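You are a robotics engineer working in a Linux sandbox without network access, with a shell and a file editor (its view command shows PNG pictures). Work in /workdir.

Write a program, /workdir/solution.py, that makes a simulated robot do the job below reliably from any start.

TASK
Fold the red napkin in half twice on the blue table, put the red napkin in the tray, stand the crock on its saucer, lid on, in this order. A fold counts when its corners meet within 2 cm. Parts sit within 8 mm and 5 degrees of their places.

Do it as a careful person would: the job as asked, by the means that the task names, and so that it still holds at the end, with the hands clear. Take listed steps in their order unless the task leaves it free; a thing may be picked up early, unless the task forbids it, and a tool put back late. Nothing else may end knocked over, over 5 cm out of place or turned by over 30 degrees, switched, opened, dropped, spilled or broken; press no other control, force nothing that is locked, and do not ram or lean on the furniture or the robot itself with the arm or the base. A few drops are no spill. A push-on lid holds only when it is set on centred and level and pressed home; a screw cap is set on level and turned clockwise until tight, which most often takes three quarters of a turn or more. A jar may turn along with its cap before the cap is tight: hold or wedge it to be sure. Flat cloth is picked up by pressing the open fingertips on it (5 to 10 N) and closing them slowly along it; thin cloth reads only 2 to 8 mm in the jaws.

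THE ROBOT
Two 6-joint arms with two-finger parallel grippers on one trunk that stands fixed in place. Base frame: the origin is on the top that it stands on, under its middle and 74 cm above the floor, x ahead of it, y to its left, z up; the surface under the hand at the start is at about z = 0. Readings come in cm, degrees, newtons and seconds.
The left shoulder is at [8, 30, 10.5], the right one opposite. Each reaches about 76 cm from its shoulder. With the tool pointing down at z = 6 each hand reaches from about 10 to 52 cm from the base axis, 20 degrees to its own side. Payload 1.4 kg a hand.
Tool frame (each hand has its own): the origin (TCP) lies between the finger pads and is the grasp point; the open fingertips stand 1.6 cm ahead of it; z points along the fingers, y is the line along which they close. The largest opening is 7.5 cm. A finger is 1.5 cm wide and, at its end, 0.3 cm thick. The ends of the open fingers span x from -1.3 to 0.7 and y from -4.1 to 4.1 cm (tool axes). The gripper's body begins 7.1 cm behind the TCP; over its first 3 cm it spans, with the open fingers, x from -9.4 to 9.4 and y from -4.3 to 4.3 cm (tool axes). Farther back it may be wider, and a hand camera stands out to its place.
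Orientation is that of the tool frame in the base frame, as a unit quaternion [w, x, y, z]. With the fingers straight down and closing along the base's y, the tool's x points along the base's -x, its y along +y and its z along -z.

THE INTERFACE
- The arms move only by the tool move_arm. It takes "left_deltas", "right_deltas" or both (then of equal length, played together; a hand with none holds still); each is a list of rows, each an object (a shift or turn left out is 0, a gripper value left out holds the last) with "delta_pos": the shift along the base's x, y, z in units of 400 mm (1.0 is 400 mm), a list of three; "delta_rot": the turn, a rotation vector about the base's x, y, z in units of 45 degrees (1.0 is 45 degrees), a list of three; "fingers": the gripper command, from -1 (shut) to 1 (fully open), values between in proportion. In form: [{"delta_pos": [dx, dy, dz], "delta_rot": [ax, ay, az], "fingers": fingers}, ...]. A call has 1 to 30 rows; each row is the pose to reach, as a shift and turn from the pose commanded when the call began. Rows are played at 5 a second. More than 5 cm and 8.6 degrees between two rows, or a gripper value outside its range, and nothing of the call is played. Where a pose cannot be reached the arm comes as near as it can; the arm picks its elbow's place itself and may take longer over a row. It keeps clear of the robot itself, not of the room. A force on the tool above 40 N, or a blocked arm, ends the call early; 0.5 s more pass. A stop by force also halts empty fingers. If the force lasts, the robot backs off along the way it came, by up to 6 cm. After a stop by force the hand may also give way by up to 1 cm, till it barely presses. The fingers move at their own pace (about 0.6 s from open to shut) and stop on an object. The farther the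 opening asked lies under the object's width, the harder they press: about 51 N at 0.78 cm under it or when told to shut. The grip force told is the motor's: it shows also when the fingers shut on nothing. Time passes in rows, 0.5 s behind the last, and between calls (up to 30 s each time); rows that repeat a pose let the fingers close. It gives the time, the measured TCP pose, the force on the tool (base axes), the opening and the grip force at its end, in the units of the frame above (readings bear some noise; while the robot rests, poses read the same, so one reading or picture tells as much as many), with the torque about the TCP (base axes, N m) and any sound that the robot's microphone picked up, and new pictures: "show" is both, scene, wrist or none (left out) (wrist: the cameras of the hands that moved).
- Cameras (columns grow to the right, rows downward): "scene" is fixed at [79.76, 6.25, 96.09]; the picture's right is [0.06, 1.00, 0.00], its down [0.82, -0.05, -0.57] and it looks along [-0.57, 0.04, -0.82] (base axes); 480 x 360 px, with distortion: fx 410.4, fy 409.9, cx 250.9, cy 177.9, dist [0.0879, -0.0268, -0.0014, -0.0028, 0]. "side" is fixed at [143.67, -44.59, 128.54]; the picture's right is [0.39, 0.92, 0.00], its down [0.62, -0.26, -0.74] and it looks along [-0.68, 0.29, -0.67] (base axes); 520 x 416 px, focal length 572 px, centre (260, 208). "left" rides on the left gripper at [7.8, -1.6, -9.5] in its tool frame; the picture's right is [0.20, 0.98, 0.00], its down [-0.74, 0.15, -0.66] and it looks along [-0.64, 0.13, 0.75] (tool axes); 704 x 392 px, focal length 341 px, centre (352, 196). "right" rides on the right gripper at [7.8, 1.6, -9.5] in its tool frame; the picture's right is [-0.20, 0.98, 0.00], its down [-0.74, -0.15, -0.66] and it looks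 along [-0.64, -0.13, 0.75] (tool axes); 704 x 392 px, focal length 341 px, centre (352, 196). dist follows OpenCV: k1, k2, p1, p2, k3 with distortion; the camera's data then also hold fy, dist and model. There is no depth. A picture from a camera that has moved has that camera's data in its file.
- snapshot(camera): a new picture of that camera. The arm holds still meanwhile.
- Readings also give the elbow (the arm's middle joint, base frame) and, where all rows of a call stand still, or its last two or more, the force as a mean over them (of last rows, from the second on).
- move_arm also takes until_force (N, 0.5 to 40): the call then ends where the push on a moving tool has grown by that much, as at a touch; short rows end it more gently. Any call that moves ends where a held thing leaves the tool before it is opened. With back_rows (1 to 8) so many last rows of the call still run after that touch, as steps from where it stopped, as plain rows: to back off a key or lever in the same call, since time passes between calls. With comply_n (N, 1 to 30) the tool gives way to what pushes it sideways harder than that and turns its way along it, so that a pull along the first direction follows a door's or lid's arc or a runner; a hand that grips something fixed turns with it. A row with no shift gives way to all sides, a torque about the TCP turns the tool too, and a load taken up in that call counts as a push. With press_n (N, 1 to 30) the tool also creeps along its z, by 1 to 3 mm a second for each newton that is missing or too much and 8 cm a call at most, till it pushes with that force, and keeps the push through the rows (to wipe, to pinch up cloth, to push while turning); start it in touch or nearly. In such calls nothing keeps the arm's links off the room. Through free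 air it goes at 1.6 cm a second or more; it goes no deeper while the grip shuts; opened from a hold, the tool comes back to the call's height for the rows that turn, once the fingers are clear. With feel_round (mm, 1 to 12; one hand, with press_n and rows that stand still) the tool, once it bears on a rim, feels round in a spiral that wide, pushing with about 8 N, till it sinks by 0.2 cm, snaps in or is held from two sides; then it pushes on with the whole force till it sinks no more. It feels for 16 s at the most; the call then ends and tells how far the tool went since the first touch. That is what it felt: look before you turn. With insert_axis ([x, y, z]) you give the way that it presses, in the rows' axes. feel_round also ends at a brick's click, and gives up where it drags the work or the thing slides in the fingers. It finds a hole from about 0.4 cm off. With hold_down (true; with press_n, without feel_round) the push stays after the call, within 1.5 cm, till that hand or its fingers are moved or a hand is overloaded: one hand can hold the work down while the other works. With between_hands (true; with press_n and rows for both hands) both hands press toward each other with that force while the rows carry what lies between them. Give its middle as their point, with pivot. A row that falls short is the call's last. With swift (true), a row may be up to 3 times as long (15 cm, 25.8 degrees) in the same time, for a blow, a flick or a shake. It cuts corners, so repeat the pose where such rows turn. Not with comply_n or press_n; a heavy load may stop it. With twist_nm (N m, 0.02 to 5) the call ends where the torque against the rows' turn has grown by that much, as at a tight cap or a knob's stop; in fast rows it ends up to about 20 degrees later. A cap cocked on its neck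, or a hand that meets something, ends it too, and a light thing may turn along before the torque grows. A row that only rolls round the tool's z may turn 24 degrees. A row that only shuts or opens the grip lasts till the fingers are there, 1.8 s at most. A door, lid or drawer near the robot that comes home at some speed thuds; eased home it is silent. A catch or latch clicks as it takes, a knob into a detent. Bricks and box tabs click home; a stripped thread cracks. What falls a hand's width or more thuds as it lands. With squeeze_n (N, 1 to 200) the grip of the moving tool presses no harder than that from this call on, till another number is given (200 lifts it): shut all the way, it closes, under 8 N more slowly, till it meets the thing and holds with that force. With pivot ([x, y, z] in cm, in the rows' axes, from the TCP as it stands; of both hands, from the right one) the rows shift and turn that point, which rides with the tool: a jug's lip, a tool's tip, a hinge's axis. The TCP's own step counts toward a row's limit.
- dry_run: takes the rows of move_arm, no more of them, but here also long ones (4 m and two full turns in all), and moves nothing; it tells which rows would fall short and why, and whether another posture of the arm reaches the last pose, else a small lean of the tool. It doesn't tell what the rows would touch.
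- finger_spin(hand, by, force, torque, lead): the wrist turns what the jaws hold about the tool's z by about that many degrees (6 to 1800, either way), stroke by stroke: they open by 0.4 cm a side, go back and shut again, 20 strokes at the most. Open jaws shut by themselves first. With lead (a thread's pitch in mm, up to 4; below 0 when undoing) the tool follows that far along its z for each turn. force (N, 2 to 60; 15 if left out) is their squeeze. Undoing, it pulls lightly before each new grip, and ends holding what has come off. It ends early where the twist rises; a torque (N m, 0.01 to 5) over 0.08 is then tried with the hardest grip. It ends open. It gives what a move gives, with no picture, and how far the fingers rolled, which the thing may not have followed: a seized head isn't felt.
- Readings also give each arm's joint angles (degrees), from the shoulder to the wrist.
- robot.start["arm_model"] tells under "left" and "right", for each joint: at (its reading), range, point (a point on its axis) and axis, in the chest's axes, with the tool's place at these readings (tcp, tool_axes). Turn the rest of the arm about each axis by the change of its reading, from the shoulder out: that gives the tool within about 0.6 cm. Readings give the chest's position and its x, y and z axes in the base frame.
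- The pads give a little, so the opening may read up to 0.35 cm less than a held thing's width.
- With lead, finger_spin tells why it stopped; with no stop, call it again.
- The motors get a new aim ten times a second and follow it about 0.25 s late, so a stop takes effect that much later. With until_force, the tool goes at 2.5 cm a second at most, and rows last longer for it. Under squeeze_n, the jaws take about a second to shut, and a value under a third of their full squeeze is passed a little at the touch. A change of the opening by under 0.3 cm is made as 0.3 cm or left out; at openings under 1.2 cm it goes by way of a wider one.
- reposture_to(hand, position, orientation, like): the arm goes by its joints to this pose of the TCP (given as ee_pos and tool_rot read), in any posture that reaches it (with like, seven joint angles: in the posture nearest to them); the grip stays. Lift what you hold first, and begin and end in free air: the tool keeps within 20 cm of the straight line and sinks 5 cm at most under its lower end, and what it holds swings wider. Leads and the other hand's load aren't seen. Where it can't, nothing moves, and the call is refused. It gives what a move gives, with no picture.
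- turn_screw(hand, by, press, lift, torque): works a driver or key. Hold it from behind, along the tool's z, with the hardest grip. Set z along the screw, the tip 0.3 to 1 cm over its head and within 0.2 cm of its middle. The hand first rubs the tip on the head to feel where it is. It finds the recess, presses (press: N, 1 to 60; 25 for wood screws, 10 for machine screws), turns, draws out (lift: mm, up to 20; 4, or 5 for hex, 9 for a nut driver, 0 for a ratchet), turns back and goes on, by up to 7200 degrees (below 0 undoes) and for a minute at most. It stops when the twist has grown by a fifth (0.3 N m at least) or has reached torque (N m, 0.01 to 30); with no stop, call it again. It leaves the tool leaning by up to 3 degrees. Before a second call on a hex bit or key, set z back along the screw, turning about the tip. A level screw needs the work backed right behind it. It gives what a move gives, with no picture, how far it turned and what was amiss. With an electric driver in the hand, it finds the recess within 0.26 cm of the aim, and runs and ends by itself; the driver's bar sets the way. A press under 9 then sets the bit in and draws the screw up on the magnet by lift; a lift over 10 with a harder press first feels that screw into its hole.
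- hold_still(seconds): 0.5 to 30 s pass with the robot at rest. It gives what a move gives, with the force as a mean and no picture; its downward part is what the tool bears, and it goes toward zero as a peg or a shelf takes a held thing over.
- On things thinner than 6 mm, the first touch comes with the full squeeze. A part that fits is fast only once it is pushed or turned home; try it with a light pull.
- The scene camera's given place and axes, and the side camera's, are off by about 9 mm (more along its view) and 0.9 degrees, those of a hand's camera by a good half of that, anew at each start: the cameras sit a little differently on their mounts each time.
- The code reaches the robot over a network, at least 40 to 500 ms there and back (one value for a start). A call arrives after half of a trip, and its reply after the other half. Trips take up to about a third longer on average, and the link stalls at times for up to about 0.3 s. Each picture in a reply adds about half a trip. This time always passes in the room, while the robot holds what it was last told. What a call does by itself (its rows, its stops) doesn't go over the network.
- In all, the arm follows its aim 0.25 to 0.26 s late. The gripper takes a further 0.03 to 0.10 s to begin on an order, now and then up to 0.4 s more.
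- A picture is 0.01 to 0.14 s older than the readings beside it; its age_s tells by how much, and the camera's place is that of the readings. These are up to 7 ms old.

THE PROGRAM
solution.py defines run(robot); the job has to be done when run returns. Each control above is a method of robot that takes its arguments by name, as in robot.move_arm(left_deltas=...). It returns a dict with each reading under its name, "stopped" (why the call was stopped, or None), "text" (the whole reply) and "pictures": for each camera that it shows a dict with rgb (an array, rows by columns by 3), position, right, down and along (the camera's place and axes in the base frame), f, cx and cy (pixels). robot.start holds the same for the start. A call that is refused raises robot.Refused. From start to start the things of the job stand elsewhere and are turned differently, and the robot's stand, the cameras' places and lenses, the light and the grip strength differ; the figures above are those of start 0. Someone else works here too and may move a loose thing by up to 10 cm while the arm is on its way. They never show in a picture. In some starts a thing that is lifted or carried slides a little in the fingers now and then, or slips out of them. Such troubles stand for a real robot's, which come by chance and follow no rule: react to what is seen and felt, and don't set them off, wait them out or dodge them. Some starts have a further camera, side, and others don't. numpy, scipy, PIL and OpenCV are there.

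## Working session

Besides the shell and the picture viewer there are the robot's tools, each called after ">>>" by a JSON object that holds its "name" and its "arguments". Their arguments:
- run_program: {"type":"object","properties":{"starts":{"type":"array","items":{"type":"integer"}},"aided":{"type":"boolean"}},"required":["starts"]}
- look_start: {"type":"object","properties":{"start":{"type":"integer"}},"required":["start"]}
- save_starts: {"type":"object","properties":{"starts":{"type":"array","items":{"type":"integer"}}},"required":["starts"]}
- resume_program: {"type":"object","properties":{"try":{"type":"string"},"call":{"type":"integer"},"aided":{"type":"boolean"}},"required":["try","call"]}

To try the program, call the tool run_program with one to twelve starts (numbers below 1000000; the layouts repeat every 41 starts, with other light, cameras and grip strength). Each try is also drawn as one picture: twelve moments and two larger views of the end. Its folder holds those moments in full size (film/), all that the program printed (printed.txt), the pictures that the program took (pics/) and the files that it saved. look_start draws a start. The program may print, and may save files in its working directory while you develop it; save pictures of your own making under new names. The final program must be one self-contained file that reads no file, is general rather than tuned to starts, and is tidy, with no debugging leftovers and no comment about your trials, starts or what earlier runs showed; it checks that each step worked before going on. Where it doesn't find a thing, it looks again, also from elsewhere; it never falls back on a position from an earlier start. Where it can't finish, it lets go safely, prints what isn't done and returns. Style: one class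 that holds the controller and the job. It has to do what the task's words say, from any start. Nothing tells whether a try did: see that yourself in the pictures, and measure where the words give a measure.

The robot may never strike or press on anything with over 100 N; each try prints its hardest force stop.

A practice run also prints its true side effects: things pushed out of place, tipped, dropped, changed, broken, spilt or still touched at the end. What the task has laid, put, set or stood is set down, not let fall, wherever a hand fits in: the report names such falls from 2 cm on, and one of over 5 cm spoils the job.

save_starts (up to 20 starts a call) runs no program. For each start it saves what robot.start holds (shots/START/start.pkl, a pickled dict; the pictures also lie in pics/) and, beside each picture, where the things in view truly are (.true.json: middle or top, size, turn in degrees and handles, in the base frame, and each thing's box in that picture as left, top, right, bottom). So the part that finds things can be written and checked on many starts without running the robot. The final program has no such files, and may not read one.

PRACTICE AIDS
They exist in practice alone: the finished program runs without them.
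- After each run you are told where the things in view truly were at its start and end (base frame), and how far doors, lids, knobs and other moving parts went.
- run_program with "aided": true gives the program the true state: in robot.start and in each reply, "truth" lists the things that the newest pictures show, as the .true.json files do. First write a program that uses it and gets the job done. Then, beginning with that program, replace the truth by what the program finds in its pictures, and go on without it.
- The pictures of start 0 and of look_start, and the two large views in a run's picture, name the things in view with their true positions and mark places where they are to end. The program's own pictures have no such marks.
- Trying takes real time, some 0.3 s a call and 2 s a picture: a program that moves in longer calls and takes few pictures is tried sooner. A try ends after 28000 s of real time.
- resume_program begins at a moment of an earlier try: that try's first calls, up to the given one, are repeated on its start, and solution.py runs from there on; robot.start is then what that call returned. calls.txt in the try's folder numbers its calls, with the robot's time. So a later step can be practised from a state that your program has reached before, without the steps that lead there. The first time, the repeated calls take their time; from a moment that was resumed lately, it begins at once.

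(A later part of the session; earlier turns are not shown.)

```bash
cd /workdir; cat dev/p4_base.py
```

```text
# ---------------------------------------------------------------- controller and job

class Unfinished(Exception):
    """A step of the job could not be done."""


REST = {"left": vec(20, -15, 65, 80, 0, 0), "right": vec(-20, -15, 65, 80, 0, 0)}
SWEEP = [vec(az, -10, 65, 82, 28 * way, 105 * way) for az, way in ((-10, -1), (30, 1), (70, -1), (-30, 1), (20, 0), (85, 1))]
HOME = joints("left", vec(39, 30, 11), DOWN)  # the posture at which the tool's place reads true
SPREAD = np.r_[0.4, 0.4, 0.4, 2.3, 1.3, 2.2, np.full(3, 0.38), np.full(3, 0.35), np.full(3, 0.17)]


class Job:
    def __init__(self, robot):
        self.robot = robot
        self.state = robot.start
        self.errors = {h: np.zeros(15) for h in HANDS}
        self.errors.update(scene=np.zeros(6), side=np.zeros(6))
        self.aim = {h: self.reading(h) for h in HANDS}
        self.jaws = {h: 7.5 for h in HANDS}
        self.adrift = set()  # hands whose aim is known only roughly, since a row fell short
        self.holding = set()  # hands that have pinched the napkin and not let it go
        self.places = {}
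        self.disturbed = False  # whether a thing has been moved since room for the napkin was chosen
        self.loose = None  # where the open corners of the folded napkin lie
        self.lookouts = {}
        self.blues = {}  # of each camera, the bluest colour in each of its pictures

    # ------------------------------------------------------------ moving

    def reading(self, hand):
        return vec(*self.state[hand + "_ee_pos"]), from_quat(self.state[hand + "_tool_rot"])

    def angles(self, hand):
        return joints(hand, *self.reading(hand))

    def pose(self, hand):
        return self.true(hand, self.angles(hand))

    def shift(self, hand, e):
        return forward(hand, HOME)[0] - forward(hand, HOME + e[:6])[0] + e[12:]

    def true(self, hand, q, errors=None):
        """Where the tool truly is at these readings; the errors are of joints, camera mount and tool."""
        e = self.errors[hand] if errors is None else errors
        p, R = forward(hand, q + e[:6])
        return p + self.shift(hand, e), R

    def width(self, hand):
        return self.state[hand + "_width"]

    def posture(self, hand, p, R):
        """Joint readings that truly put the tool at p, turned as nearly to R as the arm reaches; or None."""
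        offsets = self.errors[hand][:6]
        p = p - self.shift(hand, self.errors[hand])
        axis = np.cross(vec(*(p[:2] - BASE[hand]), 0), UP)
        for extra in sorted(np.arange(-70, 125, 1.5), key=abs):
            leaning = turn(axis, extra) @ R
            q = joints(hand, p, leaning)
            for _ in range(3):
                if abs(q[5]) > 113:
                    leaning = turn(leaning[:, 2], math.copysign(112, q[5]) - q[5]) @ leaning
                    q = joints(hand, p, leaning)
            if slack(q - offsets) > 0 and unhindered(hand, q):
                return q - offsets
        return None

    def command(self, hand, p, R):
        q = self.posture(hand, p, R)
        if q is None:
            raise Unfinished("a place is out of reach")
        return q

    def exactly(self, hand, p, R, margin=1.0):
        """The arm's balls if it reaches this very pose, else None."""
        q = joints(hand, p - self.shift(hand, self.errors[hand]), R)
        if slack(q - self.errors[hand][:6]) > margin and unhindered(hand, q):
            return body(hand, q)
        return None

    def leeway(self, poses):
        """The least shift along x that brings all of these (hand, place, turn) into reach."""
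        for x in sorted(np.arange(-15, 15.1, 1.5), key=lambda x: abs(x - 0.1)):
            if all(self.posture(hand, p + (x, 0, 0), R) is not None for hand, p, R in poses):
                return vec(x, 0, 0)
        raise Unfinished("a place is out of reach")

    def within_reach(self, hand, p, R):
        """This pose of an empty hand, shifted along x as far as need be, or else with the tool upright."""
        try:
            return p + self.leeway([(hand, p, R)]), R
        except Unfinished:
            R = tool(heading(p[:2] - BASE[hand]))
            return p + self.leeway([(hand, p, R)]), R

    def play(self, tracks, jaws=None, rest=0, **options):
        """Send each hand through its joint angles, a row each; jaws gives openings in cm, one or one a row."""
        count = max(len(t) for t in tracks.values()) + rest
        for first in range(0, count, 30):
            rows, aim, widths = {}, {}, {}
            for hand, track in tracks.items():
                p0, R0 = self.aim[hand]
                opening = np.broadcast_to((jaws or {}).get(hand, self.jaws[hand]), count)
                rows[hand + "_deltas"] = []
                for k in range(first, min(count, first + 30)):
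                    p, R = aim[hand] = forward(hand, track[min(k, len(track) - 1)])
                    widths[hand] = float(opening[k])
                    rows[hand + "_deltas"].append({"delta_pos": ((p - p0) / 40).tolist(),
                                                   "delta_rot": (rotvec(R @ R0.T) / 45).tolist(),
                                                   "fingers": min(1.0, widths[hand] / 3.75 - 1)})
            try:
                self.state = self.robot.move_arm(**rows, **options)
            except self.robot.Refused as refusal:
                raise Unfinished(f"a move was refused ({refusal})") from refusal
            self.aim.update(aim)
            self.jaws.update(widths)
            if self.state["stopped"] or "out of reach" in self.state["text"]:
                for hand in tracks:
                    if self.state["stopped"] or "short by 0.0 cm" not in self.state["text"]:
                        self.aim[hand] = self.reading(hand)
                    else:
                        self.aim[hand] = self.aim[hand][0], self.reading(hand)[1]
                if not self.state["stopped"]:
                    self.adrift.update(tracks)
                return False
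        return True

    def thin(self, routes, step):
        """Rows along finely sampled joint routes, none longer than step cm or the matching turn."""
        def resampled(route, marks, way):
            return np.array([np.interp(marks, way, joint) for joint in np.transpose(route)]).T
        routes = {h: resampled(r, np.arange(2 * len(r) - 1) / 2, range(len(r))) for h, r in routes.items()}
        lengths = []
        for hand, route in routes.items():
            poses = [forward(hand, q) for q in route]
            lengths.append([max(np.linalg.norm(b[0] - a[0]) / step,
                                np.linalg.norm(rotvec(b[1] @ a[1].T)) / max(7.5, 1.65 * step))
                            for a, b in zip(poses, poses[1:])])
        way = np.r_[0, np.cumsum(np.max(lengths, axis=0) + 1e-6)]
        marks = np.linspace(0, way[-1], math.ceil(way[-1]) + 1)[1:]
        return {h: resampled(r, marks, way) for h, r in routes.items()}

    def aimed(self, hand):
        return joints(hand, *self.aim[hand])

    def route(self, hand, goal):
        """Joint angles on the way to these, with the hand kept up."""
        route = np.linspace(self.aimed(hand), goal, 21)
        floor = min(forward(hand, route[0])[0][2], forward(hand, goal)[0][2], 14)
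        for q in route[1:-1]:
            while forward(hand, q)[0][2] < floor and q[1] > -30:
                q[1] -= 1
        return route

    def swing(self, goals, jaws=None, step=8.0, **options):
        """Go by the joints to these angles, with empty hands; by way of their rest if the arms would come close."""
        left, right = (self.route(h, goals.get(h, self.aimed(h)))[2:-2:2] for h in HANDS)
        idle = [h for h in HANDS if h not in self.holding]
        if idle and min(gap(body("left", a), body("right", b)) for a, b in zip(left, right)) < APART - 1:
            self.play(self.thin({h: self.route(h, REST[h]) for h in idle}, step), swift=True)
        return self.play(self.thin({h: self.route(h, q) for h, q in goals.items()}, step), jaws, swift=step > 4.6, **options)

    def rest(self, *hands):
        """Take empty hands out of the way."""
        if any(np.abs(self.aimed(h) - REST[h]).max() > 0.1 for h in hands):
            self.swing({h: REST[h] for h in hands})
        for hand in self.adrift.intersection(hands):
            p, R = self.aim[hand] = forward(hand, REST[hand])
            self.state = self.robot.reposture_to(hand=hand, position=p.tolist(), orientation=to_quat(R),
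                                                 like=self.state[hand + "_joint angles"])
            self.adrift.remove(hand)

    def glide(self, ways, jaws=None, step=4.0, **options):
        """Take each hand in straight lines through its list of true poses."""
        routes = {}
        for hand, way in ways.items():
            way = [self.true(hand, self.aimed(hand))] + list(way)
            route = [self.aimed(hand)]
            for (p0, R0), (p1, R1) in zip(way, way[1:]):
                spin = rotvec(R1 @ R0.T)
                for s in np.linspace(0, 1, 9)[1:]:
                    R = Rotation.from_rotvec(spin * s, degrees=True).as_matrix() @ R0
                    q = self.posture(hand, p0 + (p1 - p0) * s, R)
                    route.append(route[-1] if q is None else q)
            routes[hand] = route
        return self.play(self.thin(routes, step), jaws, **options)

    def settle(self, goals, within=0.15, tries=3):
        """Take out what the soft joints lag behind these true poses."""
        for _ in range(tries):
            tracks = {}
            for hand, (p, R) in goals.items():
                q = self.posture(hand, p, R)
                if q is not None and np.linalg.norm(self.pose(hand)[0] - p) > within:
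                    tracks[hand] = [self.aimed(hand) + np.clip(q - self.angles(hand), -2, 2)]
                    tracks[hand][0][3] = min(tracks[hand][0][3], 87.0)
            if not tracks or not self.play(tracks):
                break

    def hold(self, jaws, rows=1, **options):
        return self.play({h: [self.aimed(h)] * rows for h in jaws}, jaws, **options)

    # ------------------------------------------------------------ seeing

    def placed(self, view, errors=None):
        """The view with its camera where it truly was."""
        e = self.errors[view["name"]] if errors is None else errors
        if view["name"] in HANDS:
            p, R = self.true(view["name"], view["q"], e)
            at, axes = self.mount(view["name"], e)
            return dict(view, at=p + R @ at, axes=axes @ R.T)
        spin = Rotation.from_rotvec(e[3:], degrees=True).as_matrix()
        return dict(view, at=view["given"][0] + e[:3], axes=view["given"][1] @ spin.T)

    def mount(self, hand, errors=None):
        e = self.errors[hand] if errors is None else errors
        return CAMERA_AT[hand] + e[6:9], CAMERA_AXES[hand] @ Rotation.from_rotvec(e[9:12], degrees=True).as_matrix().T

    def view(self, name, picture):
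        rgb = np.asarray(picture["rgb"])
        smooth = cv2.GaussianBlur(rgb.astype(np.float32), (0, 0), 0.8)
        view = {"name": name, "rgb": rgb, "f": picture["f"], "fy": picture.get("fy", picture["f"]),
                "cx": picture["cx"], "cy": picture["cy"], "dist": picture.get("dist"),
                "given": (vec(*picture["position"]), np.array([picture["right"], picture["down"], picture["along"]])),
                "colours": log_colours(rgb), "warm": smooth[..., 0] - smooth[..., 2], "free": np.ones(rgb.shape[:2], np.uint8)}
        self.blues.setdefault(name, []).append(bluest(view["colours"]))
        self.paint(view)
        if name in HANDS:
            view["q"], view["width"] = self.angles(name), self.width(name)
            view["free"] = unhidden(*self.mount(name), view["width"], 7 if self.errors[name].any() else 20)
        return self.placed(view)

    def paint(self, view):
        """Tell the materials in a picture by comparison with the table, the bluest thing in its camera's first pictures."""
        seen, known = bluest(view["colours"]), max(self.blues[view["name"]][:5], key=blueness)
        view["tints"] = view["colours"] - (seen if abs(blueness(seen - known)) < 0.1 else known)
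        view["is"] = materials(view["tints"])

    def look(self, name):
        return self.view(name, self.robot.snapshot(camera=name)["pictures"][name])

    def lookout_table(self, hand):
        """Random postures at base angle 0 from which the hand camera looks downward."""
        if hand not in self.lookouts:
            rng = np.random.default_rng(0)
            rows = []
            for q in rng.uniform([0, -28, 32, 55, -55, -112], [0, 65, 125, 82, 55, 112], (4000, 6)):
                p, R = forward(hand, q)
                at, axes = p + R @ CAMERA_AT[hand], CAMERA_AXES[hand] @ R.T
                if p[2] > 13 and at[2] > 17 and axes[2, 2] < -0.45 and p[0] > 16:
                    rows.append((q, at - vec(*BASE[hand], 0), axes, p[2]))
            self.lookouts[hand] = [np.array(column) for column in zip(*rows)]
        return self.lookouts[hand]

    def lookout(self, hand, points, width, unlike=(), other=None, above=13):
        """Joint angles from which the hand camera shows these points best."""
        qs, at, axes, height = self.lookout_table(hand)
        free = unhidden(*self.mount(hand), width, 18)
        free[:14], free[-14:], free[:, :14], free[:, -14:] = 0, 0, 0, 0
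        local = points[::1 + len(points) // 24] - vec(*BASE[hand], 0)
        ranked = []
        for az in np.clip(heading(local.mean(0)) + np.arange(-30, 31, 10), -95, 95):
            sight = (local @ turn(UP, az))[None] - at[:, None]
            d = sight @ axes.transpose(0, 2, 1)
            uv = (vec(352, 196) + 340.7 * d[..., :2] / np.maximum(d[..., 2:], 0.5)).astype(int)
            seen = free[np.clip(uv[..., 1], 0, 391), np.clip(uv[..., 0], 0, 703)]
            far = np.linalg.norm(sight, axis=2)
            merit = (seen * np.minimum(1, 30 / far) * (sight[..., 2] / far) ** 2).mean(1) * seen.mean(1) ** 2
            q = qs + vec(az, 0, 0, 0, 0, 0)
            score = merit * np.exp(-np.abs(q - self.aimed(hand)).max(1) / 400) * (height > above)
            for used in unlike:
                score = score * step_up(np.abs(q - used).max(1), 0, 110)
            order = np.argsort(-score)
            ranked += [(score[i], q[i]) for i in np.r_[order[:40], order[40:600:8]]]
        others = body(OTHER[hand], self.aimed(OTHER[hand]) if other is None else other)
        for score, q in sorted(ranked, key=lambda r: -r[0]):
            way = np.linspace(q, self.aimed(hand), 7)[:5]
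            if all(gap(body(hand, on_way), others) > APART + 1 and unhindered(hand, on_way) for on_way in way):
                return q - self.errors[hand][:6]
        return REST[hand]

    # ------------------------------------------------------------ finding the things, and the arms' errors

    def visit(self, goals, width=7.5):
        """Pictures from the hand cameras at these joint angles."""
        self.swing(goals, {h: width for h in goals}, step=9.0, rest=1)
        return [self.look(h) for h in goals]

    def find_things(self, views):
        taken = []
        for name, room in (("tray", 15), ("saucer", 8), ("lid", 7), ("crock", 7), ("napkin", 0)):
            self.places[name] = spot(views, name, taken)
            if self.places[name] is not None:
                taken.append((self.places[name], room))
        return len(taken) == 5

    def survey(self):
        """Find every thing, and fit the errors of joints and cameras to the things' outlines."""
        views = [self.view(n, p) for n, p in self.state["pictures"].items()]
        self.glide({h: [(self.pose(h)[0] + 5 * UP, turn(self.pose(h)[1][:, 1], -15) @ self.pose(h)[1])] for h in HANDS})
        for k, posture in enumerate(SWEEP):
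            views += self.visit({h: posture * MIRROR[h] for h in HANDS})
            if k in (1, 2):
                views += [self.look(n) for n in ("scene", "side") if n in self.robot.start["pictures"]]
            for view in views if k else ():
                self.paint(view)
            if k and self.find_things(views):
                break
        else:
            raise Unfinished("not found: " + ", ".join(n for n, p in self.places.items() if p is None))
        self.calibrate(views, (30, 14, 7))
        used = {h: [v["q"] for v in views if v["name"] == h] for h in HANDS}
        for k in range(4):
            goals = {}
            for hand in HANDS:
                near = sorted(STUFF, key=lambda n: np.linalg.norm(self.places[n][:2] - BASE[hand]))
                near = [n for n in near if np.linalg.norm(self.places[n][:2] - BASE[hand]) < 48] or near[:1]
                name = near[k % len(near)]
                goals[hand] = self.lookout(hand, outline(name, self.places[name])[::4], 7.5, used[hand][1:],
                                           goals.get(OTHER[hand], REST[OTHER[hand]]))
                used[hand].append(goals[hand])
            views += self.visit(goals)
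        self.calibrate(views, (14, 7, 4))
        self.inside = table_top([self.placed(v) for v in views])

    def spotted(self, views, name):
        """A thing's rough place in these pictures, away from the other things; or None."""
        others = [n for n in STUFF if n != name and name != "napkin"]
        return spot(views, name, [(self.places[n], 15 if n == "tray" else 4) for n in others])

    def search(self, name):
        """Look round the table for a thing whose place is not known any more."""
        self.rest(*HANDS)
        views = [self.look("scene")]
        for posture in SWEEP:
            views += self.visit({h: posture * MIRROR[h] for h in HANDS}, 0.0)
            found = self.spotted(views, name)
            if found is not None:
                self.places[name] = found
                return
        raise Unfinished(f"the {name} is not to be seen")

    def watch(self, view, names=STUFF):
        """Follow the rigid things that a picture of the scene shows away from their places; which they are."""
        moved = []
        for name in names:
            found = measure([view], name, self.places[name])
            rough = self.spotted([view], name) if found is None else None
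            found = found if rough is None else measure([view], name, rough)
            if found is not None and 1.5 < np.linalg.norm((found - self.places[name])[:2]) < 13:
                self.places[name] = found
                moved.append(name)
        self.disturbed |= bool(moved)
        return moved

    def calibrate(self, views, reaches):
        """Least squares over the errors of arms and cameras and the places of the rigid things."""
        names = list(self.errors) + list(STUFF)
        value = lambda n: self.errors[n] if n in self.errors else self.places[n]
        ends = np.cumsum([len(value(n)) for n in names])
        part = {n: np.arange(end - len(value(n)), end) for n, end in zip(names, ends)}
        x = np.concatenate([value(n) for n in names])
        mean, spread = x.copy(), np.full(len(x), 3.0)
        for n in self.errors:
            mean[part[n]], spread[part[n]] = 0, SPREAD if n in HANDS else 0.6
        spread[[part[n][2] for n in RIMS]] = 0.01
        tips = {(h, side): [] for h in HANDS for side in (-1, 1)}
        for view in views:
            if view["name"] in HANDS and view["width"] > 7.3:
                for side, uv in view.setdefault("tips", fingertips(view)).items():
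                    tips[view["name"], side].append(uv)

        def tip_misfit(hand, side, uv):
            def misfit(x):
                at, axes = self.mount(hand, x[part[hand]])
                return (project(dict(HAND_LENS, at=at, axes=axes), tip_point(side, 7.5))[0] - uv) / 1.2
            return misfit, part[hand][6:12], 99.0, 1.0

        def rim_misfit(view, reach):
            now = self.placed(view, x[part[view["name"]]])
            seen = {n: rim_edges(now, n, x[part[n]], reach if view["name"] in HANDS else reach / 2) for n in STUFF}
            seen = {n: s for n, s in seen.items() if len(s[0]) > 7}

            def misfit(x):
                now = self.placed(view, x[part[view["name"]]])
                return np.concatenate([((project(now, outline(n, x[part[n]])[k])[0] - uv) * normal).sum(1)
                                       for n, (k, uv, normal) in seen.items()])
            count = sum(len(s[0]) for s in seen.values())
            noise = 1.5 if view["name"] in HANDS else 0.7
            return misfit, np.concatenate([part[n] for n in [view["name"], *seen]]), reach / 3, \
                min(1, 10 / count) / noise ** 2 if count else 0

        for reach in reaches:
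            terms = [tip_misfit(h, side, np.median(uv, axis=0)) for (h, side), uv in tips.items() if uv]
            terms += [t for t in (rim_misfit(v, reach) for v in views) if t[3]]
            slopes = [np.transpose([(f(x + 0.01 * (np.arange(len(x)) == i)) - f(x)) * 100 for i in used])
                      for f, used, _, _ in terms]
            for _ in range(6):
                H, g = np.diag(spread ** -2), (x - mean) / spread ** 2
                for (f, used, scale, weight), J in zip(terms, slopes):
                    r = f(x)
                    w = weight / (1 + (r / scale) ** 2)
                    H[np.ix_(used, used)] += J.T @ (J * w[:, None])
                    g[used] += J.T @ (w * r)
                x = x - np.linalg.solve(H, g)
        for n in names:
            value(n)[:] = x[part[n]]
```

```bash
cd /workdir; cat dev/x22.py dev/x24.py dev/p7_crock.py; cat tmp/v.sh
```

```text
def spy(j):
    """Logs the truth round tugs and measurements."""
    tug, slide, nudge = j.tug, j.slide, j.nudge
    j.tugs = 0

    def spy_tug(corner, shift, inner):
        C0 = own(j)
        j.INSET, j.WIDE, j.MORE, j.FIRM = variant = VARIANTS[j.tugs % len(VARIANTS)]
        j.tugs += 1
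        steps, widths, forces = [], [], []

        def spy_slide(grips, *a):
            (h,) = grips
            if not steps:
                forces.append(j.state[h + "_force"][2])
            j.look(h)
            widths.append(j.width(h))
            steps.append((j.tip(h), own(j)))
            r = slide(grips, *a)
            j.look("scene")
            steps.append((j.tip(h), own(j)))
            return r
        j.slide = spy_slide
        try:
            tug(corner, shift, inner)
        finally:
            j.slide = slide
        j.look("scene")
        C1 = own(j)
        ev(j, "tug", C0=C0, corner=corner, shift=shift, inner=inner, variant=variant, steps=steps, widths=widths, forces=forces, stage=j.stage)
        j.log("TUG", j.stage, variant, "asked", shift, "w", widths, "F", forces, "moved", *[np.round(d, 1) for d in C1 - C0], "->", meet(j))

    def spy_misfit(shape, box, k, hem, size):
        r = plain(shape, box, k, hem, size)
        ev(j, "misfit", box=box, k=k, hem=hem, size=size, found=r, stage=j.stage)
        j.log("MISFIT", j.stage, k, None if r is None else r[1], meet(j))
        if TRUTH:
            C = own(j)[:, :2]
            r = C[TOP], np.delete(C, TOP, 0).mean(0) - C[TOP]
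            j.log("MISFIT true", r[1])
        return r
    plain = misfit
    globals()["misfit"], j.tug = spy_misfit, spy_tug


def experiment(j):
    try:
        trial(j)
    finally:
        print("".join(l[:210].rstrip() + "\n" for l in open("log.txt") if " P " in l or "TUG" in l or "MISFIT" in l or "!" in l and "joint 6" not in l or " X " in l))


def trial(j):
    resume(j)
    spy(j)
    j.look("scene")
    C = own(j)
    shape = j.map_napkin(HANDS, ring(j.places["napkin"], 10, 1.0), sharp=4.0)
    box = corners(shape, j.axes[:, 0])
    box = np.roll(box, -np.linalg.norm(box - C[:, :2].mean(0), axis=1).argmin(), 0)
    if (box[3] - box[0])[1] < (box[1] - box[0])[1]:
        box = box[[0, 3, 2, 1]]
    pairs(j, "before")
    j.stage = "table"
    if TABLE:
        box = j.align(box, {0: vec(.88, .88)}, 1.0)
        pairs(j, "table")
    j.stage = "tray"
    j.to_tray(box, vec(.88, .88))
    pairs(j, "tray")




def experiment(j):
    try:
        trial(j)
    finally:
        print("".join(l[:150].rstrip() + "\n" for l in open("log.txt") if " P " in l or "] shut" in l or "!" in l and "joint 6" not in l or "variant" in l))


def trial(j):
    resume(j)
    j.look("scene")
    C = own(j)
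    shape = j.map_napkin(HANDS, ring(j.places["napkin"], 10, 1.0), sharp=4.0)
    box = corners(shape, j.axes[:, 0])
    box = np.roll(box, -np.linalg.norm(box - C[:, :2].mean(0), axis=1).argmin(), 0)
    if (box[3] - box[0])[1] < (box[1] - box[0])[1]:
        box = box[[0, 3, 2, 1]]

    def note(tag, *cams):
        for c in cams or ("scene",):
            j.look(c)
        C = own(j)
        j.log("P", tag, meet(j), *[np.round(c, 1) for c in C[[1, 0, 3, 2]]])
    note("before")
    hand = "left"
    _, hand, grip = j.tray_grip(box, [(np.zeros(2), 0)])
    j.rest("right")
    j.pinch({hand: grip}, 5.0, within=0.2)
    tray, spot, inner = j.places["tray"], j.tip(hand)[:2], grip.way
    way = max((turn(UP, tray[2] + 90 * k)[:2, 0] for k in range(4)), key=lambda w: w @ (unit(tray[:2] - spot) - 0.5 * inner))
    end, yaw, spin = tray[:2] + END * way, heading(j.pose(hand)[1][:, 1]) - 90, wrap(heading(way) - heading(-inner))
    far = np.linalg.norm(end - spot)
    curve = bezier([spot, spot - far / 4 * inner, end - far / 2.5 * way, end], 9)[1:]
    heights = np.minimum(5.0, 2.6 + np.linalg.norm(curve - end, axis=1) / 3)
    j.carry({hand: [(vec(*curve[k], heights[k]), tool(yaw + spin * min(1, (k + 1) / 6))) for k in range(8)]}, step=2.0)
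    j.log("P tip", j.tip(hand))
    j.let_go([hand], 3.0)
    j.map_napkin([hand], ring(tray, 10, 1.6), sharp=4.0)
    note("tray")
    side = square_to(np.array([way, 0 * way]), turn(UP, spin)[:2, :2] @ (box[1] - box[0]))[1]
    for u, v, opening, firmer, steps in SHOVES:
        point = own(j)[2, :2] + u * way + (v + opening / 2) * side
        R = j.stance(hand, point, side, max(opening, 1), REST["right"], askew=10)
        depth = j.press({hand: Grip(point, R, side)}, opening, within=0.2, firmer=firmer)[hand]
        for s in steps:
            j.nudge({hand: vec(*(-s * way), 0)}, step=0.8)
            note(f"shoved {(point - j.tip(hand)[:2]) @ way:.1f} F {j.state[hand + '_force'][2]:.0f}", hand)
        j.nudge({hand: -vec(*(j.aim[hand][0] - j.reading(hand)[0])[:2], 0)})
        j.nudge({hand: 8 * UP})
        j.map_napkin([hand], ring(tray, 10, 1.6), sharp=4.0)
        note("lifted")



    # ------------------------------------------------------------ the crockery

    def locate(self, name, hand):
        """Measure from close by where a rigid thing stands, looking for it if it has left its place; the picture that shows it."""
        used, views = [], []
        for _ in range(6):
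            place = self.places[name]
            used.append(self.lookout(hand, outline(name, place)[::4], 0.0, used))
            views += self.visit({hand: used[-1]}, 0.0)
            found = measure(views[-1:], name, place)
            if found is not None and np.linalg.norm(found[:2] - place[:2]) < 1.5:
                self.places[name] = found
                return views[-1]
            if found is None:
                views.append(self.look("scene"))
                found = self.spotted(views, name)
            if found is not None:
                self.places[name] = found
            elif len(used) == 3:
                self.search(name)
        raise Unfinished(f"the {name} is not to be seen")

    def grasp(self, name, hand, side, lean, yaw, place):
        """The tool's pose on the crock's rim or the lid's knob, when its foot is at a place."""
        aside, height, depth = GRASPS[name][:3]
        R = tool(heading(place[:2] - BASE[hand]) + yaw, lean)
        # The fingers widen to one side, and the crock's round wall centres itself on them.
        wider = abs(aside) / 5 * (0.82 - lean / 40) * unit(R[:, 0] * (1, 1, 0))
        return place + height * UP + side * aside * R[:, 1] - depth * R[:, 2] + wider, R

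    def way_over(self, name, hand, start, goal):
        """A way round the arm's base from above one place to above another, just high enough to pass the other things."""
        polar = [(np.linalg.norm(p[:2] - BASE[hand]), heading(p[:2] - BASE[hand])) for p in (start, goal)]
        count = 2 + int(np.linalg.norm(goal[:2] - start[:2]) / 2.5)
        way = np.array([vec(*BASE[hand], 0) + r * turn(UP, a)[:, 0] for r, a in np.linspace(*polar, count)])
        for other in STUFF:
            if other != name:
                top = self.places[other][2] + SIZES[other][1] if other in SIZES else TRAY[1]
                passing = distance_to(other, self.places[other], way[:, :2]) < SIZES[name][0] + 3.5
                way[:, 2] = np.maximum(way[:, 2], top * passing)
        return way + 1.8 * UP

    def plan_move(self, name, start, goal):
        """Hand, side of the rim, lean and first and last yaw with which a thing gets to a goal upright; or None."""
        others = [[*self.places[n][:2], self.places[n][2] + z, r] for n, z, r in (("crock", 2, 6.5), ("lid", 0, 4.5))
                  if n != name and np.linalg.norm(self.places[n][:2] - start[:2]) > 3]

        def fits(yaw, place):
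            balls = self.exactly(hand, *self.grasp(name, hand, side, lean, yaw, place), margin=2.5)
            return balls is not None and gap(balls, rested) > APART and (not others or gap(balls[6:-1], np.array(others)) > 0.3)
        for hand in sorted(HANDS, key=lambda h: max(np.linalg.norm(p[:2] - BASE[h]) for p in (start, goal))):
            rested, way = body(OTHER[hand], REST[OTHER[hand]]), self.way_over(name, hand, start, goal)
            for lean in (0, 5, 10, 15, 20, 25, 30, 35, 40, 45, -10, -20):
                options = []
                for side in (1, -1):
                    first, last = ([yaw for yaw in range(-100, 101, 20) if all(fits(yaw, p + z * UP) for z in (-1, 4))]
                                   for p in (start, goal))
                    options += [(abs(a - b) + abs(a) + abs(b), side, a, b) for a in first for b in last]
                for _, side, a, b in sorted(options)[:40]:
                    if all(map(fits, np.linspace(a, b, len(way)), way)):
                        return hand, side, lean, a, b
        return None

    def move(self, name, goal, base=None):
        """Take the crock or the lid and set its foot down at a goal, perhaps on a base; False if it was missed or lost."""
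        plan = self.plan_move(name, self.places[name], goal)
        if plan is None:
            raise Unfinished(f"the {name} cannot be reached")
        hand, side, lean, first, last = plan
        opening, thinnest = GRASPS[name][3:]
        pose = lambda place, yaw=first: self.grasp(name, hand, side, lean, yaw, place)
        held = lambda: self.holds(hand) and self.width(hand) > thinnest
        start, placed = self.places[name], False
        self.swing({OTHER[hand]: REST[OTHER[hand]], hand: self.command(hand, *self.within_reach(hand, *pose(start + 9 * UP)))},
                   {hand: opening})
        self.glide({hand: [pose(start + 4.2 * UP)]}, step=2.5)
        self.settle({hand: pose(start + 4.2 * UP)}, tries=2)
        seen = measure([self.look(hand)], name, start)
        if not self.watch(self.look("scene")) and (seen is None or np.linalg.norm(seen - start) < 1.5):
            start = start if seen is None else seen
            self.settle({hand: pose(start + 4.2 * UP)})
            if self.nudge({hand: -4.2 * UP}, step=1.0):
                self.settle({hand: pose(start)}, tries=2)
                self.hold({hand: 0}, 2)
        if held():
            way = self.way_over(name, hand, start, goal)
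            self.glide({hand: [pose(way[0])]}, step=1.5)
            self.settle({hand: pose(way[0])}, within=0.4, tries=2)
            sag = (self.true(hand, self.aimed(hand))[0][2] - self.pose(hand)[0][2]) * UP
            poses = [pose(p + sag, yaw) for p, yaw in zip(way, np.linspace(first, last, len(way)))]
            if held() and self.glide({hand: poses[1:]}, step=2.2) and held():
                if base and self.watch(self.look("scene"), [base]):
                    goal = vec(*self.places[base][:2], goal[2])
                    self.glide({hand: [pose(vec(*goal[:2], way[-1][2]) + sag, last)]}, step=2.2)
                self.set_down(name, hand, lambda place: pose(place, last), goal, way[-1][2])
                self.places[name], placed = np.array(goal), True
        self.hold({hand: opening})
        self.nudge({hand: 4 * UP})
        p, R = self.pose(hand)
        self.glide({hand: [self.within_reach(hand, p + 5 * UP, R)]})
        return placed

    def set_down(self, name, hand, pose, goal, height):
        """From above the goal: see how the thing sits in the fingers, centre it and lower it till it stands."""
        over = goal + 1.6 * UP
        self.nudge({hand: (over[2] - height) * UP}, step=1.0)
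        self.settle({hand: pose(over)})
        seen = measure([self.look(hand)], name, over + self.pose(hand)[0] - pose(over)[0])
        if seen is not None and (1.2 if name == "crock" else 0) < np.linalg.norm(seen - over) < 2.5:
            self.settle({hand: (self.pose(hand)[0] + (over - seen) * (1, 1, 0), pose(over)[1])}, within=0.1)
        self.nudge({hand: -2.5 * UP}, step=0.4, rest=1)

    def nearer_hand(self, name):
        return min(HANDS, key=lambda h: np.linalg.norm(self.places[name][:2] - BASE[h]))

    def stack(self, name, base, rise):
        """Set one thing centred on another, its foot so much higher."""
        for _ in range(6):
            if np.linalg.norm((self.places[name] - self.places[base])[:2]) > 5:
                self.locate(base, self.nearer_hand(base))
                self.locate(name, self.nearer_hand(name))
            goal = self.places[base] + rise * UP
            if self.plan_move(name, self.places[name], goal) is None:
                reach = lambda xy: np.linalg.norm(xy - BASE[self.nearer_hand(base)], axis=2)
                self.park(name, lambda xy: np.abs(reach(xy) - 38), goal)
                self.locate(name, self.nearer_hand(name))
            placed = self.move(name, goal, base)
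            view = self.locate(name, self.nearer_hand(name))
            under = measure([view], base, self.places[base]) if base == "saucer" else None
            if under is not None and np.linalg.norm(under - self.places[base]) < 2:
                self.places[base] = under
            if placed and np.linalg.norm((self.places[name] - self.places[base])[:2]) < 0.5:
                return
        raise Unfinished(f"the {name} is not centred on the {base}")

    def park(self, name, cost, goal=None):
        """Stand the crock or the lid at a free place of little cost, from which it gets on to a goal if one is given."""
        xy, room = self.room([n for n in STUFF if n != name])
        cost = cost(xy) + 0.3 * np.linalg.norm(xy - self.places[name][:2], axis=2) + 6 * np.maximum(SIZES[name][0] + 3 - room, 0)
        free = [vec(*p, 0) for p in xy.reshape(-1, 2)[np.argsort(cost.ravel())[:3000:40]]]
        for _ in range(4):
            self.locate(name, self.nearer_hand(name))
            place = next((p for p in free if self.plan_move(name, self.places[name], p)
                          and (goal is None or self.plan_move(name, p, goal))), None)
            if place is None or self.move(name, place):
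                return

    def make_way(self, name):
        """Stand the crock or the lid clear of the napkin and of where that is to be laid out."""
        def cost(xy):
            beside = np.abs((xy - self.middle[:2]) @ self.axes[:2, :2]).max(2) - SIDE / 2 - 3
            apart = np.linalg.norm(xy - self.places["napkin"][:2], axis=2) - 11
            return 6 * np.maximum(SIZES[name][0] + 3 - np.minimum(beside, apart), 0)
        self.park(name, cost)
#!/bin/bash
cd /workdir; cp dev/$1 dev/xv.py; echo "$2" >> dev/xv.py; dev/build.sh xv.py
```

```bash
cd /workdir; ls -t dev/x*.py | head -40 | tr '\n' ' '; echo; grep -n -i "KIND" dev/x1[5-9].py dev/x2[01].py dev_bak02*/p6_fold.py dev_bak037/p6_fold.py | cut -c1-220 | head -40; ls runs | cut -d_ -f1 | uniq -c | tr '\n' ' '
```

```text
dev/xv.py dev/x24.py dev/x23.py dev/x22.py dev/x21.py dev/x20.py dev/x19.py dev/x18.py dev/x17.py dev/x16.py dev/x15.py dev/x14.py dev/x13.py dev/xh.py dev/x12.py dev/x11.py dev/x10.py dev/x9.py dev/x8.py dev/x7.py dev/x6.py dev/x5.py dev/x4.py dev/x3.py dev/x2.py dev/x1.py 
dev/x17.py:53:            j.KIND, j.GRIP = (("edge", 5.0), ("corner", 4.5), ("edge", 6.5))[k % 3]
dev/x17.py:55:            j.log("variant", j.KIND, j.GRIP, j.TILT)
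dev/x17.py:57:            ev(j, "flat", box=square, marks=marks, variant=(j.KIND, j.GRIP, j.TILT))
dev/x18.py:39:    inner = square_to(box[2:], box[0] - box[3])[1] if KIND == "edge" else diagonal(box, 2)
dev/x18.py:40:    edge = box[2] + ALONG * unit(box[3] - box[2]) if KIND == "edge" else nearest(shape.rim, box[2])
dev/x18.py:72:    way = max((turn(UP, tray[2] + 90 * k + 45 * (KIND != "edge"))[:2, 0] for k in range(4)), key=lambda w: w @ (unit(tray[:2] - spot) - 0.5 * inner))
dev/x18.py:92:KIND, ALONG, LEAN, OPEN, HOVER, PUSH, HOLD, STAY, HIGH = "edge", 7.5, 50, 3.6, 0.25, 3.0, 10.5, 0.25, 5.0
dev/x19.py:33:    j.log("variant", KIND, ALONG, OPEN, INSIDE, THICK, LEAST, SHARE, HIGH, LEAN)
dev/x19.py:49:    inner = square_to(box[2:], box[0] - box[3])[1] if KIND == "edge" else diagonal(box, 2)
dev/x19.py:50:    edge = box[2] + ALONG * unit(box[3] - box[2]) if KIND == "edge" else nearest(shape.rim, box[2])
dev/x19.py:56:    way = max((turn(UP, tray[2] + 90 * k + 45 * (KIND != "edge"))[:2, 0] for k in range(4)), key=lambda w: w @ (unit(tray[:2] - spot) - 0.5 * inner))
dev/x20.py:12:    j.log("variant", KIND, ALONG, OPEN, INSIDE, HIGH, LEAN)
dev/x20.py:28:    inner = square_to(box[2:], box[0] - box[3])[1] if KIND == "edge" else diagonal(box, 2)
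dev/x20.py:29:    edge = box[2] + ALONG * unit(box[3] - box[2]) if KIND == "edge" else nearest(shape.rim, box[2])
dev/x20.py:39:    way = max((turn(UP, tray[2] + 90 * k + 45 * (KIND != "edge"))[:2, 0] for k in range(4)), key=lambda w: w @ (unit(tray[:2] - spot) - 0.5 * inner))
dev_bak037/p6_fold.py:4:    TILT, EDGE, KIND, GRIP = 30, 6.0, "edge", 5.0
dev_bak037/p6_fold.py:99:        return (box[2:].mean(0), square_to(box[2:], box[0] - box[3])[1]) if self.KIND == "edge" else (box[2], diagonal(box, 2))
dev_bak037/p6_fold.py:167:        way = max((turn(UP, tray[2] + 90 * k + 45 * (self.KIND != "edge"))[:2, 0] for k in range(4)),
dev_bak037/p6_fold.py:183:        self.smooth([(edge + (7.3 if self.KIND == "edge" else 8.0) * inner, -inner)])
      1 003       1 004       1 005       4 006       4 007      12 009      12 010      12 011       1 012       1 013      12 014      12 015      12 016      12 017      12 018       1 019       1 020       1 021       1 022      12 023       1 024      12 025      12 026       1 027       1 028       1 029       1 030       1 031       1 032       1 033       1 034       1 035       1 036       1 037       1 038       1 039       1 040       1 041 
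```

```bash
cd /workdir; sed -n '/def say/,$p' dev/dev_tail.py | cut -c1-200; for r in 027 028 029 030 031 032 033 034 035 036; do echo == $r; grep -h " P \|variant" runs/${r}_*/log.txt | cut -c1-170 | head -8; done
```

```text
    def say(self, h, tag=""):
        p, R = self.pose(h)
        self.log(tag, h, p, "lag", self.reading(h)[0] - self.aim[h][0], "F", self.state.get(h + "_mean force", self.state[h + "_force"]), "w", self.width(h))

    def nap(self, tag=""):
        t = self.truth.get("red napkin")
        if t:
            C = np.array(t["own_corners"])
            d = lambda a, b: round(float(np.linalg.norm(C[a] - C[b])), 1)
            self.log("   nap", tag, t["own_corners"], t["lies_open"], t["top_z"], "sides", d(0, 1), d(2, 3), "|", d(1, 2), d(3, 0), "diag", d(0, 2), d(1, 3))
            return C

    def report_places(self):
        self.log("errors", self.errors["left"], self.errors["right"])
        if self.truth:
            self.log("place err", *[f"{n} {self.places[n][:2] - self.truth[NAMES[n]]['centre'][:2]}" for n in STUFF], "yaw", self.places["tray"][2])

    def survey(self):
        super().survey()
        self.report_places()

    def plan_zone(self):
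        r = super().plan_zone()
        self.log("zone", self.middle, heading(self.axes[:, 0]), self.near, r)
        pickle.dump(("zone", self.calls, dict(middle=self.middle, axes=self.axes, near=self.near, far=self.far, inside=self.inside)), self.trace)
        return r

    def map_napkin(self, hands, guess, matters=None, **kw):
        shape = super().map_napkin(hands, guess, matters, **kw)
        box = corners(shape, self.axes[:, 0])
        self.log(f"map area {shape.area:.0f}", "box", brief(box), "sides", sides(box), "blunt", blunt(shape, box), f"ragged {ragged(shape.rim, box):.2f}")
        self.nap()
        pickle.dump(("shape", self.calls, tuple(shape), self.truth.get("red napkin")), self.trace)
        return shape

    def pinch(self, grips, opening, *a, **kw):
        spots = super().pinch(grips, opening, *a, **kw)
        for h in grips:
            R = grips[h][1]
            self.log("pinch", h, brief(grips[h][0]), "at", spots[h], "op", opening, "y", brief(R[:, 1]), "z", brief(R[:, 2]), "w", self.width(h), offs(self, h))
        return spots

    def let_go(self, hands, *a):
        self.log("let_go", {h: brief(self.tip(h)) for h in hands}); self.nap("held")
        return super().let_go(hands, *a)

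    def locate(self, name, hand):
        view = super().locate(name, hand); p = self.places[name]
        t = self.truth.get(NAMES[name])
        self.log("locate", name, hand, p, *(["err", p[:2] - t["centre"][:2], "foot", t["foot_top_z"], "tilt", t["tilt"]] if t else []))
        return view

    def watch(self, *a):
        moved = super().watch(*a)
        if moved:
            self.log("WATCH", {n: self.places[n] for n in moved})
        return moved

    def set_down(self, name, hand, *a):
        self.look(hand)
        super().set_down(name, hand, *a)
        self.say(hand, "down")
        t = self.truth.get(NAMES[name])
        if t:
            self.log("down", t["centre"], t["foot_top_z"], t["tilt"])


def traced(name):
    inner = getattr(Dev, name)

    def call(self, *a, **kw):
        self.log(">", name, *map(brief, a))
        self.depth += 1
        try:
            r = inner(self, *a, **kw)
        except Unfinished as e:
            self.log("X", name, e)
            raise
        finally:
            self.depth -= 1
        if r is not None:
            self.log("<", name, brief(r))
        return r
    setattr(Dev, name, call)


for _n in ("spread", "open_out", "draw_out", "lay_out", "take_side", "shove", "smooth", "fold_once", "square_up", "fold_again", "to_tray", "put_down", "stack", "move", "make_way", "lay", "park"):
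    if hasattr(Dev, _n):
        traced(_n)


def offs(j, h):
    if "red napkin" not in j.truth:
        return ""
    d = np.linalg.norm(np.array(j.truth["red napkin"]["own_corners"]) - j.tip(h), axis=1)
    return f"corner {d.argmin()} at {d.min():.1f}"


def run(robot):
    job = Dev(robot)
    try:
        experiment(job)
    except Exception:
        job.log(traceback.format_exc())
        print("EXC")
    job.log("real", round(time.time() - job.t0))
== 027
[9 287s] P before (2.0, 2.5) [0.  0.  0.8] [1.6 1.  0.1] [1.8 1.6 0.2] [1.5 1.1 0.2] top 2.2
[16 296s] P down (2.0, 2.5) [0.  0.  0.8] [1.6 1.  0.1] [1.8 1.6 0.2] [1.5 1.1 0.2] top 2.2
[19 298s] P pushed (2.0, 2.5) [0.  0.  0.8] [1.6 1.  0.1] [1.8 1.6 0.3] [1.5 1.1 0.2] top 2.2
[21 300s] P shut (2.0, 2.5) [0.  0.  0.8] [1.6 1.  0.1] [1.8 1.6 0.2] [1.5 1.1 0.2] top 2.2
[23 301s] P lifted (2.0, 2.5) [0.  0.  0.8] [1.6 1.  0.1] [1.8 1.6 0.2] [1.5 1.1 0.2] top 2.2
== 028
[9 287s] P before (2.0, 2.5) [0.  0.  0.8] [1.6 1.  0.1] [1.8 1.6 0.2] [1.5 1.1 0.2] top 2.2
[20 302s] P pushed (1.9, 2.5) [0.  0.  0.8] [1.5 1.  0.1] [1.7 1.7 0.3] [1.4 1.1 0.2] top 2.2
[22 304s] P shut (1.9, 2.4) [0.  0.  0.8] [1.5 1.  0.1] [1.7 1.6 0.3] [1.4 1.1 0.2] top 2.2
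[24 305s] P lifted (1.9, 2.5) [0.  0.  0.8] [1.5 1.  0.1] [1.7 1.7 0.3] [1.4 1.1 0.2] top 2.2
== 029
[9 287s] P before (2.0, 2.5) [0.  0.  0.8] [1.6 1.  0.1] [1.8 1.6 0.2] [1.5 1.1 0.2] top 2.2
== 030
[0 278s] variant edge 7.5 7.5 6.0 0.5 1.3 5.0 30
[8 287s] P before (2.0, 2.5) [0.  0.  0.8] [1.6 1.  0.1] [1.8 1.6 0.2] [1.5 1.1 0.2] top 2.2
== 031
[0 278s] variant corner 7.5 5.5 4.2 0.45 5.5 0.5 5.0 30
[8 287s] P before (2.0, 2.5) [0.  0.  0.8] [1.6 1.  0.1] [1.8 1.6 0.2] [1.5 1.1 0.2] top 2.2
[18 302s] P lifted (1.9, 2.5) [0.  0.  0.8] [1.5 0.9 0.1] [1.8 1.6 0.3] [1.5 1.  0.2] top 3.3
[21 315s] P held (3.1, 3.9) [0. 0. 2.] [0.8 0.4 0.7] [1.1 3.5 0.7] [-0.3  0.7  0.9] top 4.1
[27 320s] P tray (3.0, 4.3) [0.  0.  1.4] [1.  1.1 0.7] [1.1 4.1 0.7] [-0.1  1.2  0.8] top 5.2
== 032
[0 278s] variant edge 7.5 7.5 6.0 0.45 7.5 0.5 5.0 30
[8 287s] P before (2.0, 2.5) [0.  0.  0.8] [1.6 1.  0.1] [1.8 1.6 0.2] [1.5 1.1 0.2] top 2.2
[18 300s] P lifted (1.9, 2.6) [0.  0.  0.7] [1.5 1.5 0.1] [1.7 1.9 0.3] [1.4 1.2 0.1] top 4.6
[20 306s] P held (2.7, 5.8) [0.  0.  1.5] [1.8 0.2 0.7] [3.  4.9 0.7] [1.8 2.5 0.7] top 5.4
[28 315s] P tray (2.6, 5.7) [0.  0.  1.5] [1.7 0.2 0.7] [3.  4.8 0.7] [1.8 2.5 0.7] top 2.8
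== 033
[0 278s] variant edge 7.5 5.0 0.6 4.5 0
[8 287s] P before (2.0, 2.5) [0.  0.  0.8] [1.6 1.  0.1] [1.8 1.6 0.2] [1.5 1.1 0.2] top 2.2
[17 306s] P lifted (3.2, 5.2) [0.  0.  0.7] [1.6 1.1 0.1] [1.4 5.  0.1] [1.1 1.8 0.2] top 3.9
[19 311s] P held (6.8, 8.2) [0.  0.  1.4] [2.  0.4 0.7] [5.  6.5 0.7] [1.2 0.8 0.8] top 3.8
[25 316s] P tray (6.8, 8.3) [0.  0.  1.4] [2.  0.4 0.7] [5.2 6.4 0.7] [1.2 0.8 0.8] top 3.9
== 034
[0 278s] variant 5.0 3.75 5.0 0 [(1.5, 2.8), (3, 2.2), (4.2, 1.5)] []
[8 287s] P before (2.0, 2.5) [0.  0.  0.8] [1.6 1.  0.1] [1.8 1.6 0.2] [1.5 1.1 0.2] top 2.2
[17 299s] P lifted (2.7, 4.9) [0.  0.  0.8] [1.4 1.1 0.1] [2.2 4.3 0.1] [1.4 1.7 0.1] top 3.7
[19 304s] P held (5.1, 7.1) [0.  0.  1.4] [1.7 0.6 0.7] [4.4 5.5 0.7] [1.7 1.2 0.7] top 4.1
[21 306s] P back 1.1 (5.0, 7.1) [0.  0.  1.4] [1.7 0.6 0.7] [4.5 5.4 0.7] [1.7 1.2 0.7] top 4.2
[23 307s] P back 2.6 (4.7, 6.7) [0.  0.  1.4] [1.6 0.5 0.7] [4.4 5.  0.7] [1.6 1.2 0.7] top 4.4
[25 308s] P back 3.8 (4.6, 6.7) [0.  0.  1.3] [1.6 0.7 0.7] [4.4 5.  0.7] [1.7 1.3 0.7] top 5.0
[31 314s] P tray (4.6, 6.7) [0.  0.  1.4] [1.6 0.7 0.7] [4.4 5.  0.7] [1.7 1.3 0.7] top 4.2
== 035
[0 278s] variant 5.0 3.75 5.0 0 [] [(5.0, 3.5, -0.3)]
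[8 287s] P before (2.0, 2.5) [0.  0.  0.8] [1.6 1.  0.1] [1.8 1.6 0.2] [1.5 1.1 0.2] top 2.2
[17 299s] P lifted (2.3, 4.0) [0.  0.  0.8] [1.6 0.9 0.1] [2.2 3.3 0.1] [1.5 1.1 0.2] top 4.5
[19 305s] P held (4.2, 5.6) [0.  0.  1.4] [1.9 0.4 0.7] [3.6 4.2 0.7] [1.3 0.7 0.8] top 5.5
[27 316s] P tray (4.0, 5.5) [0.  0.  1.4] [1.9 0.4 0.7] [3.7 4.  0.7] [1.3 0.7 0.8] top 2.7
[34 324s] P pinched (2.7, 3.5) [0.  0.  1.3] [1.8 0.5 0.7] [0.9 3.4 1.1] [1.4 0.8 0.8] top 2.7
[37 327s] P moved (1.6, 2.4) [0.  0.  1.3] [1.8 0.4 0.7] [1.7 1.6 1.7] [1.4 0.7 0.8] top 2.9
[42 332s] P tugged (1.7, 2.4) [0.  0.  1.3] [1.9 0.2 0.7] [2.  1.3 1.7] [1.6 0.5 0.8] top 2.8
== 036
[0 278s] variant 3.5 2.2 5.0 0 [] [(5.0, 4.5, -0.3)]
[8 287s] P before (2.0, 2.5) [0.  0.  0.8] [1.6 1.  0.1] [1.8 1.6 0.2] [1.5 1.1 0.2] top 2.2
[17 299s] P lifted (2.0, 2.5) [0.  0.  0.8] [1.6 1.  0.1] [1.8 1.6 0.2] [1.5 1.1 0.2] top 2.2
```

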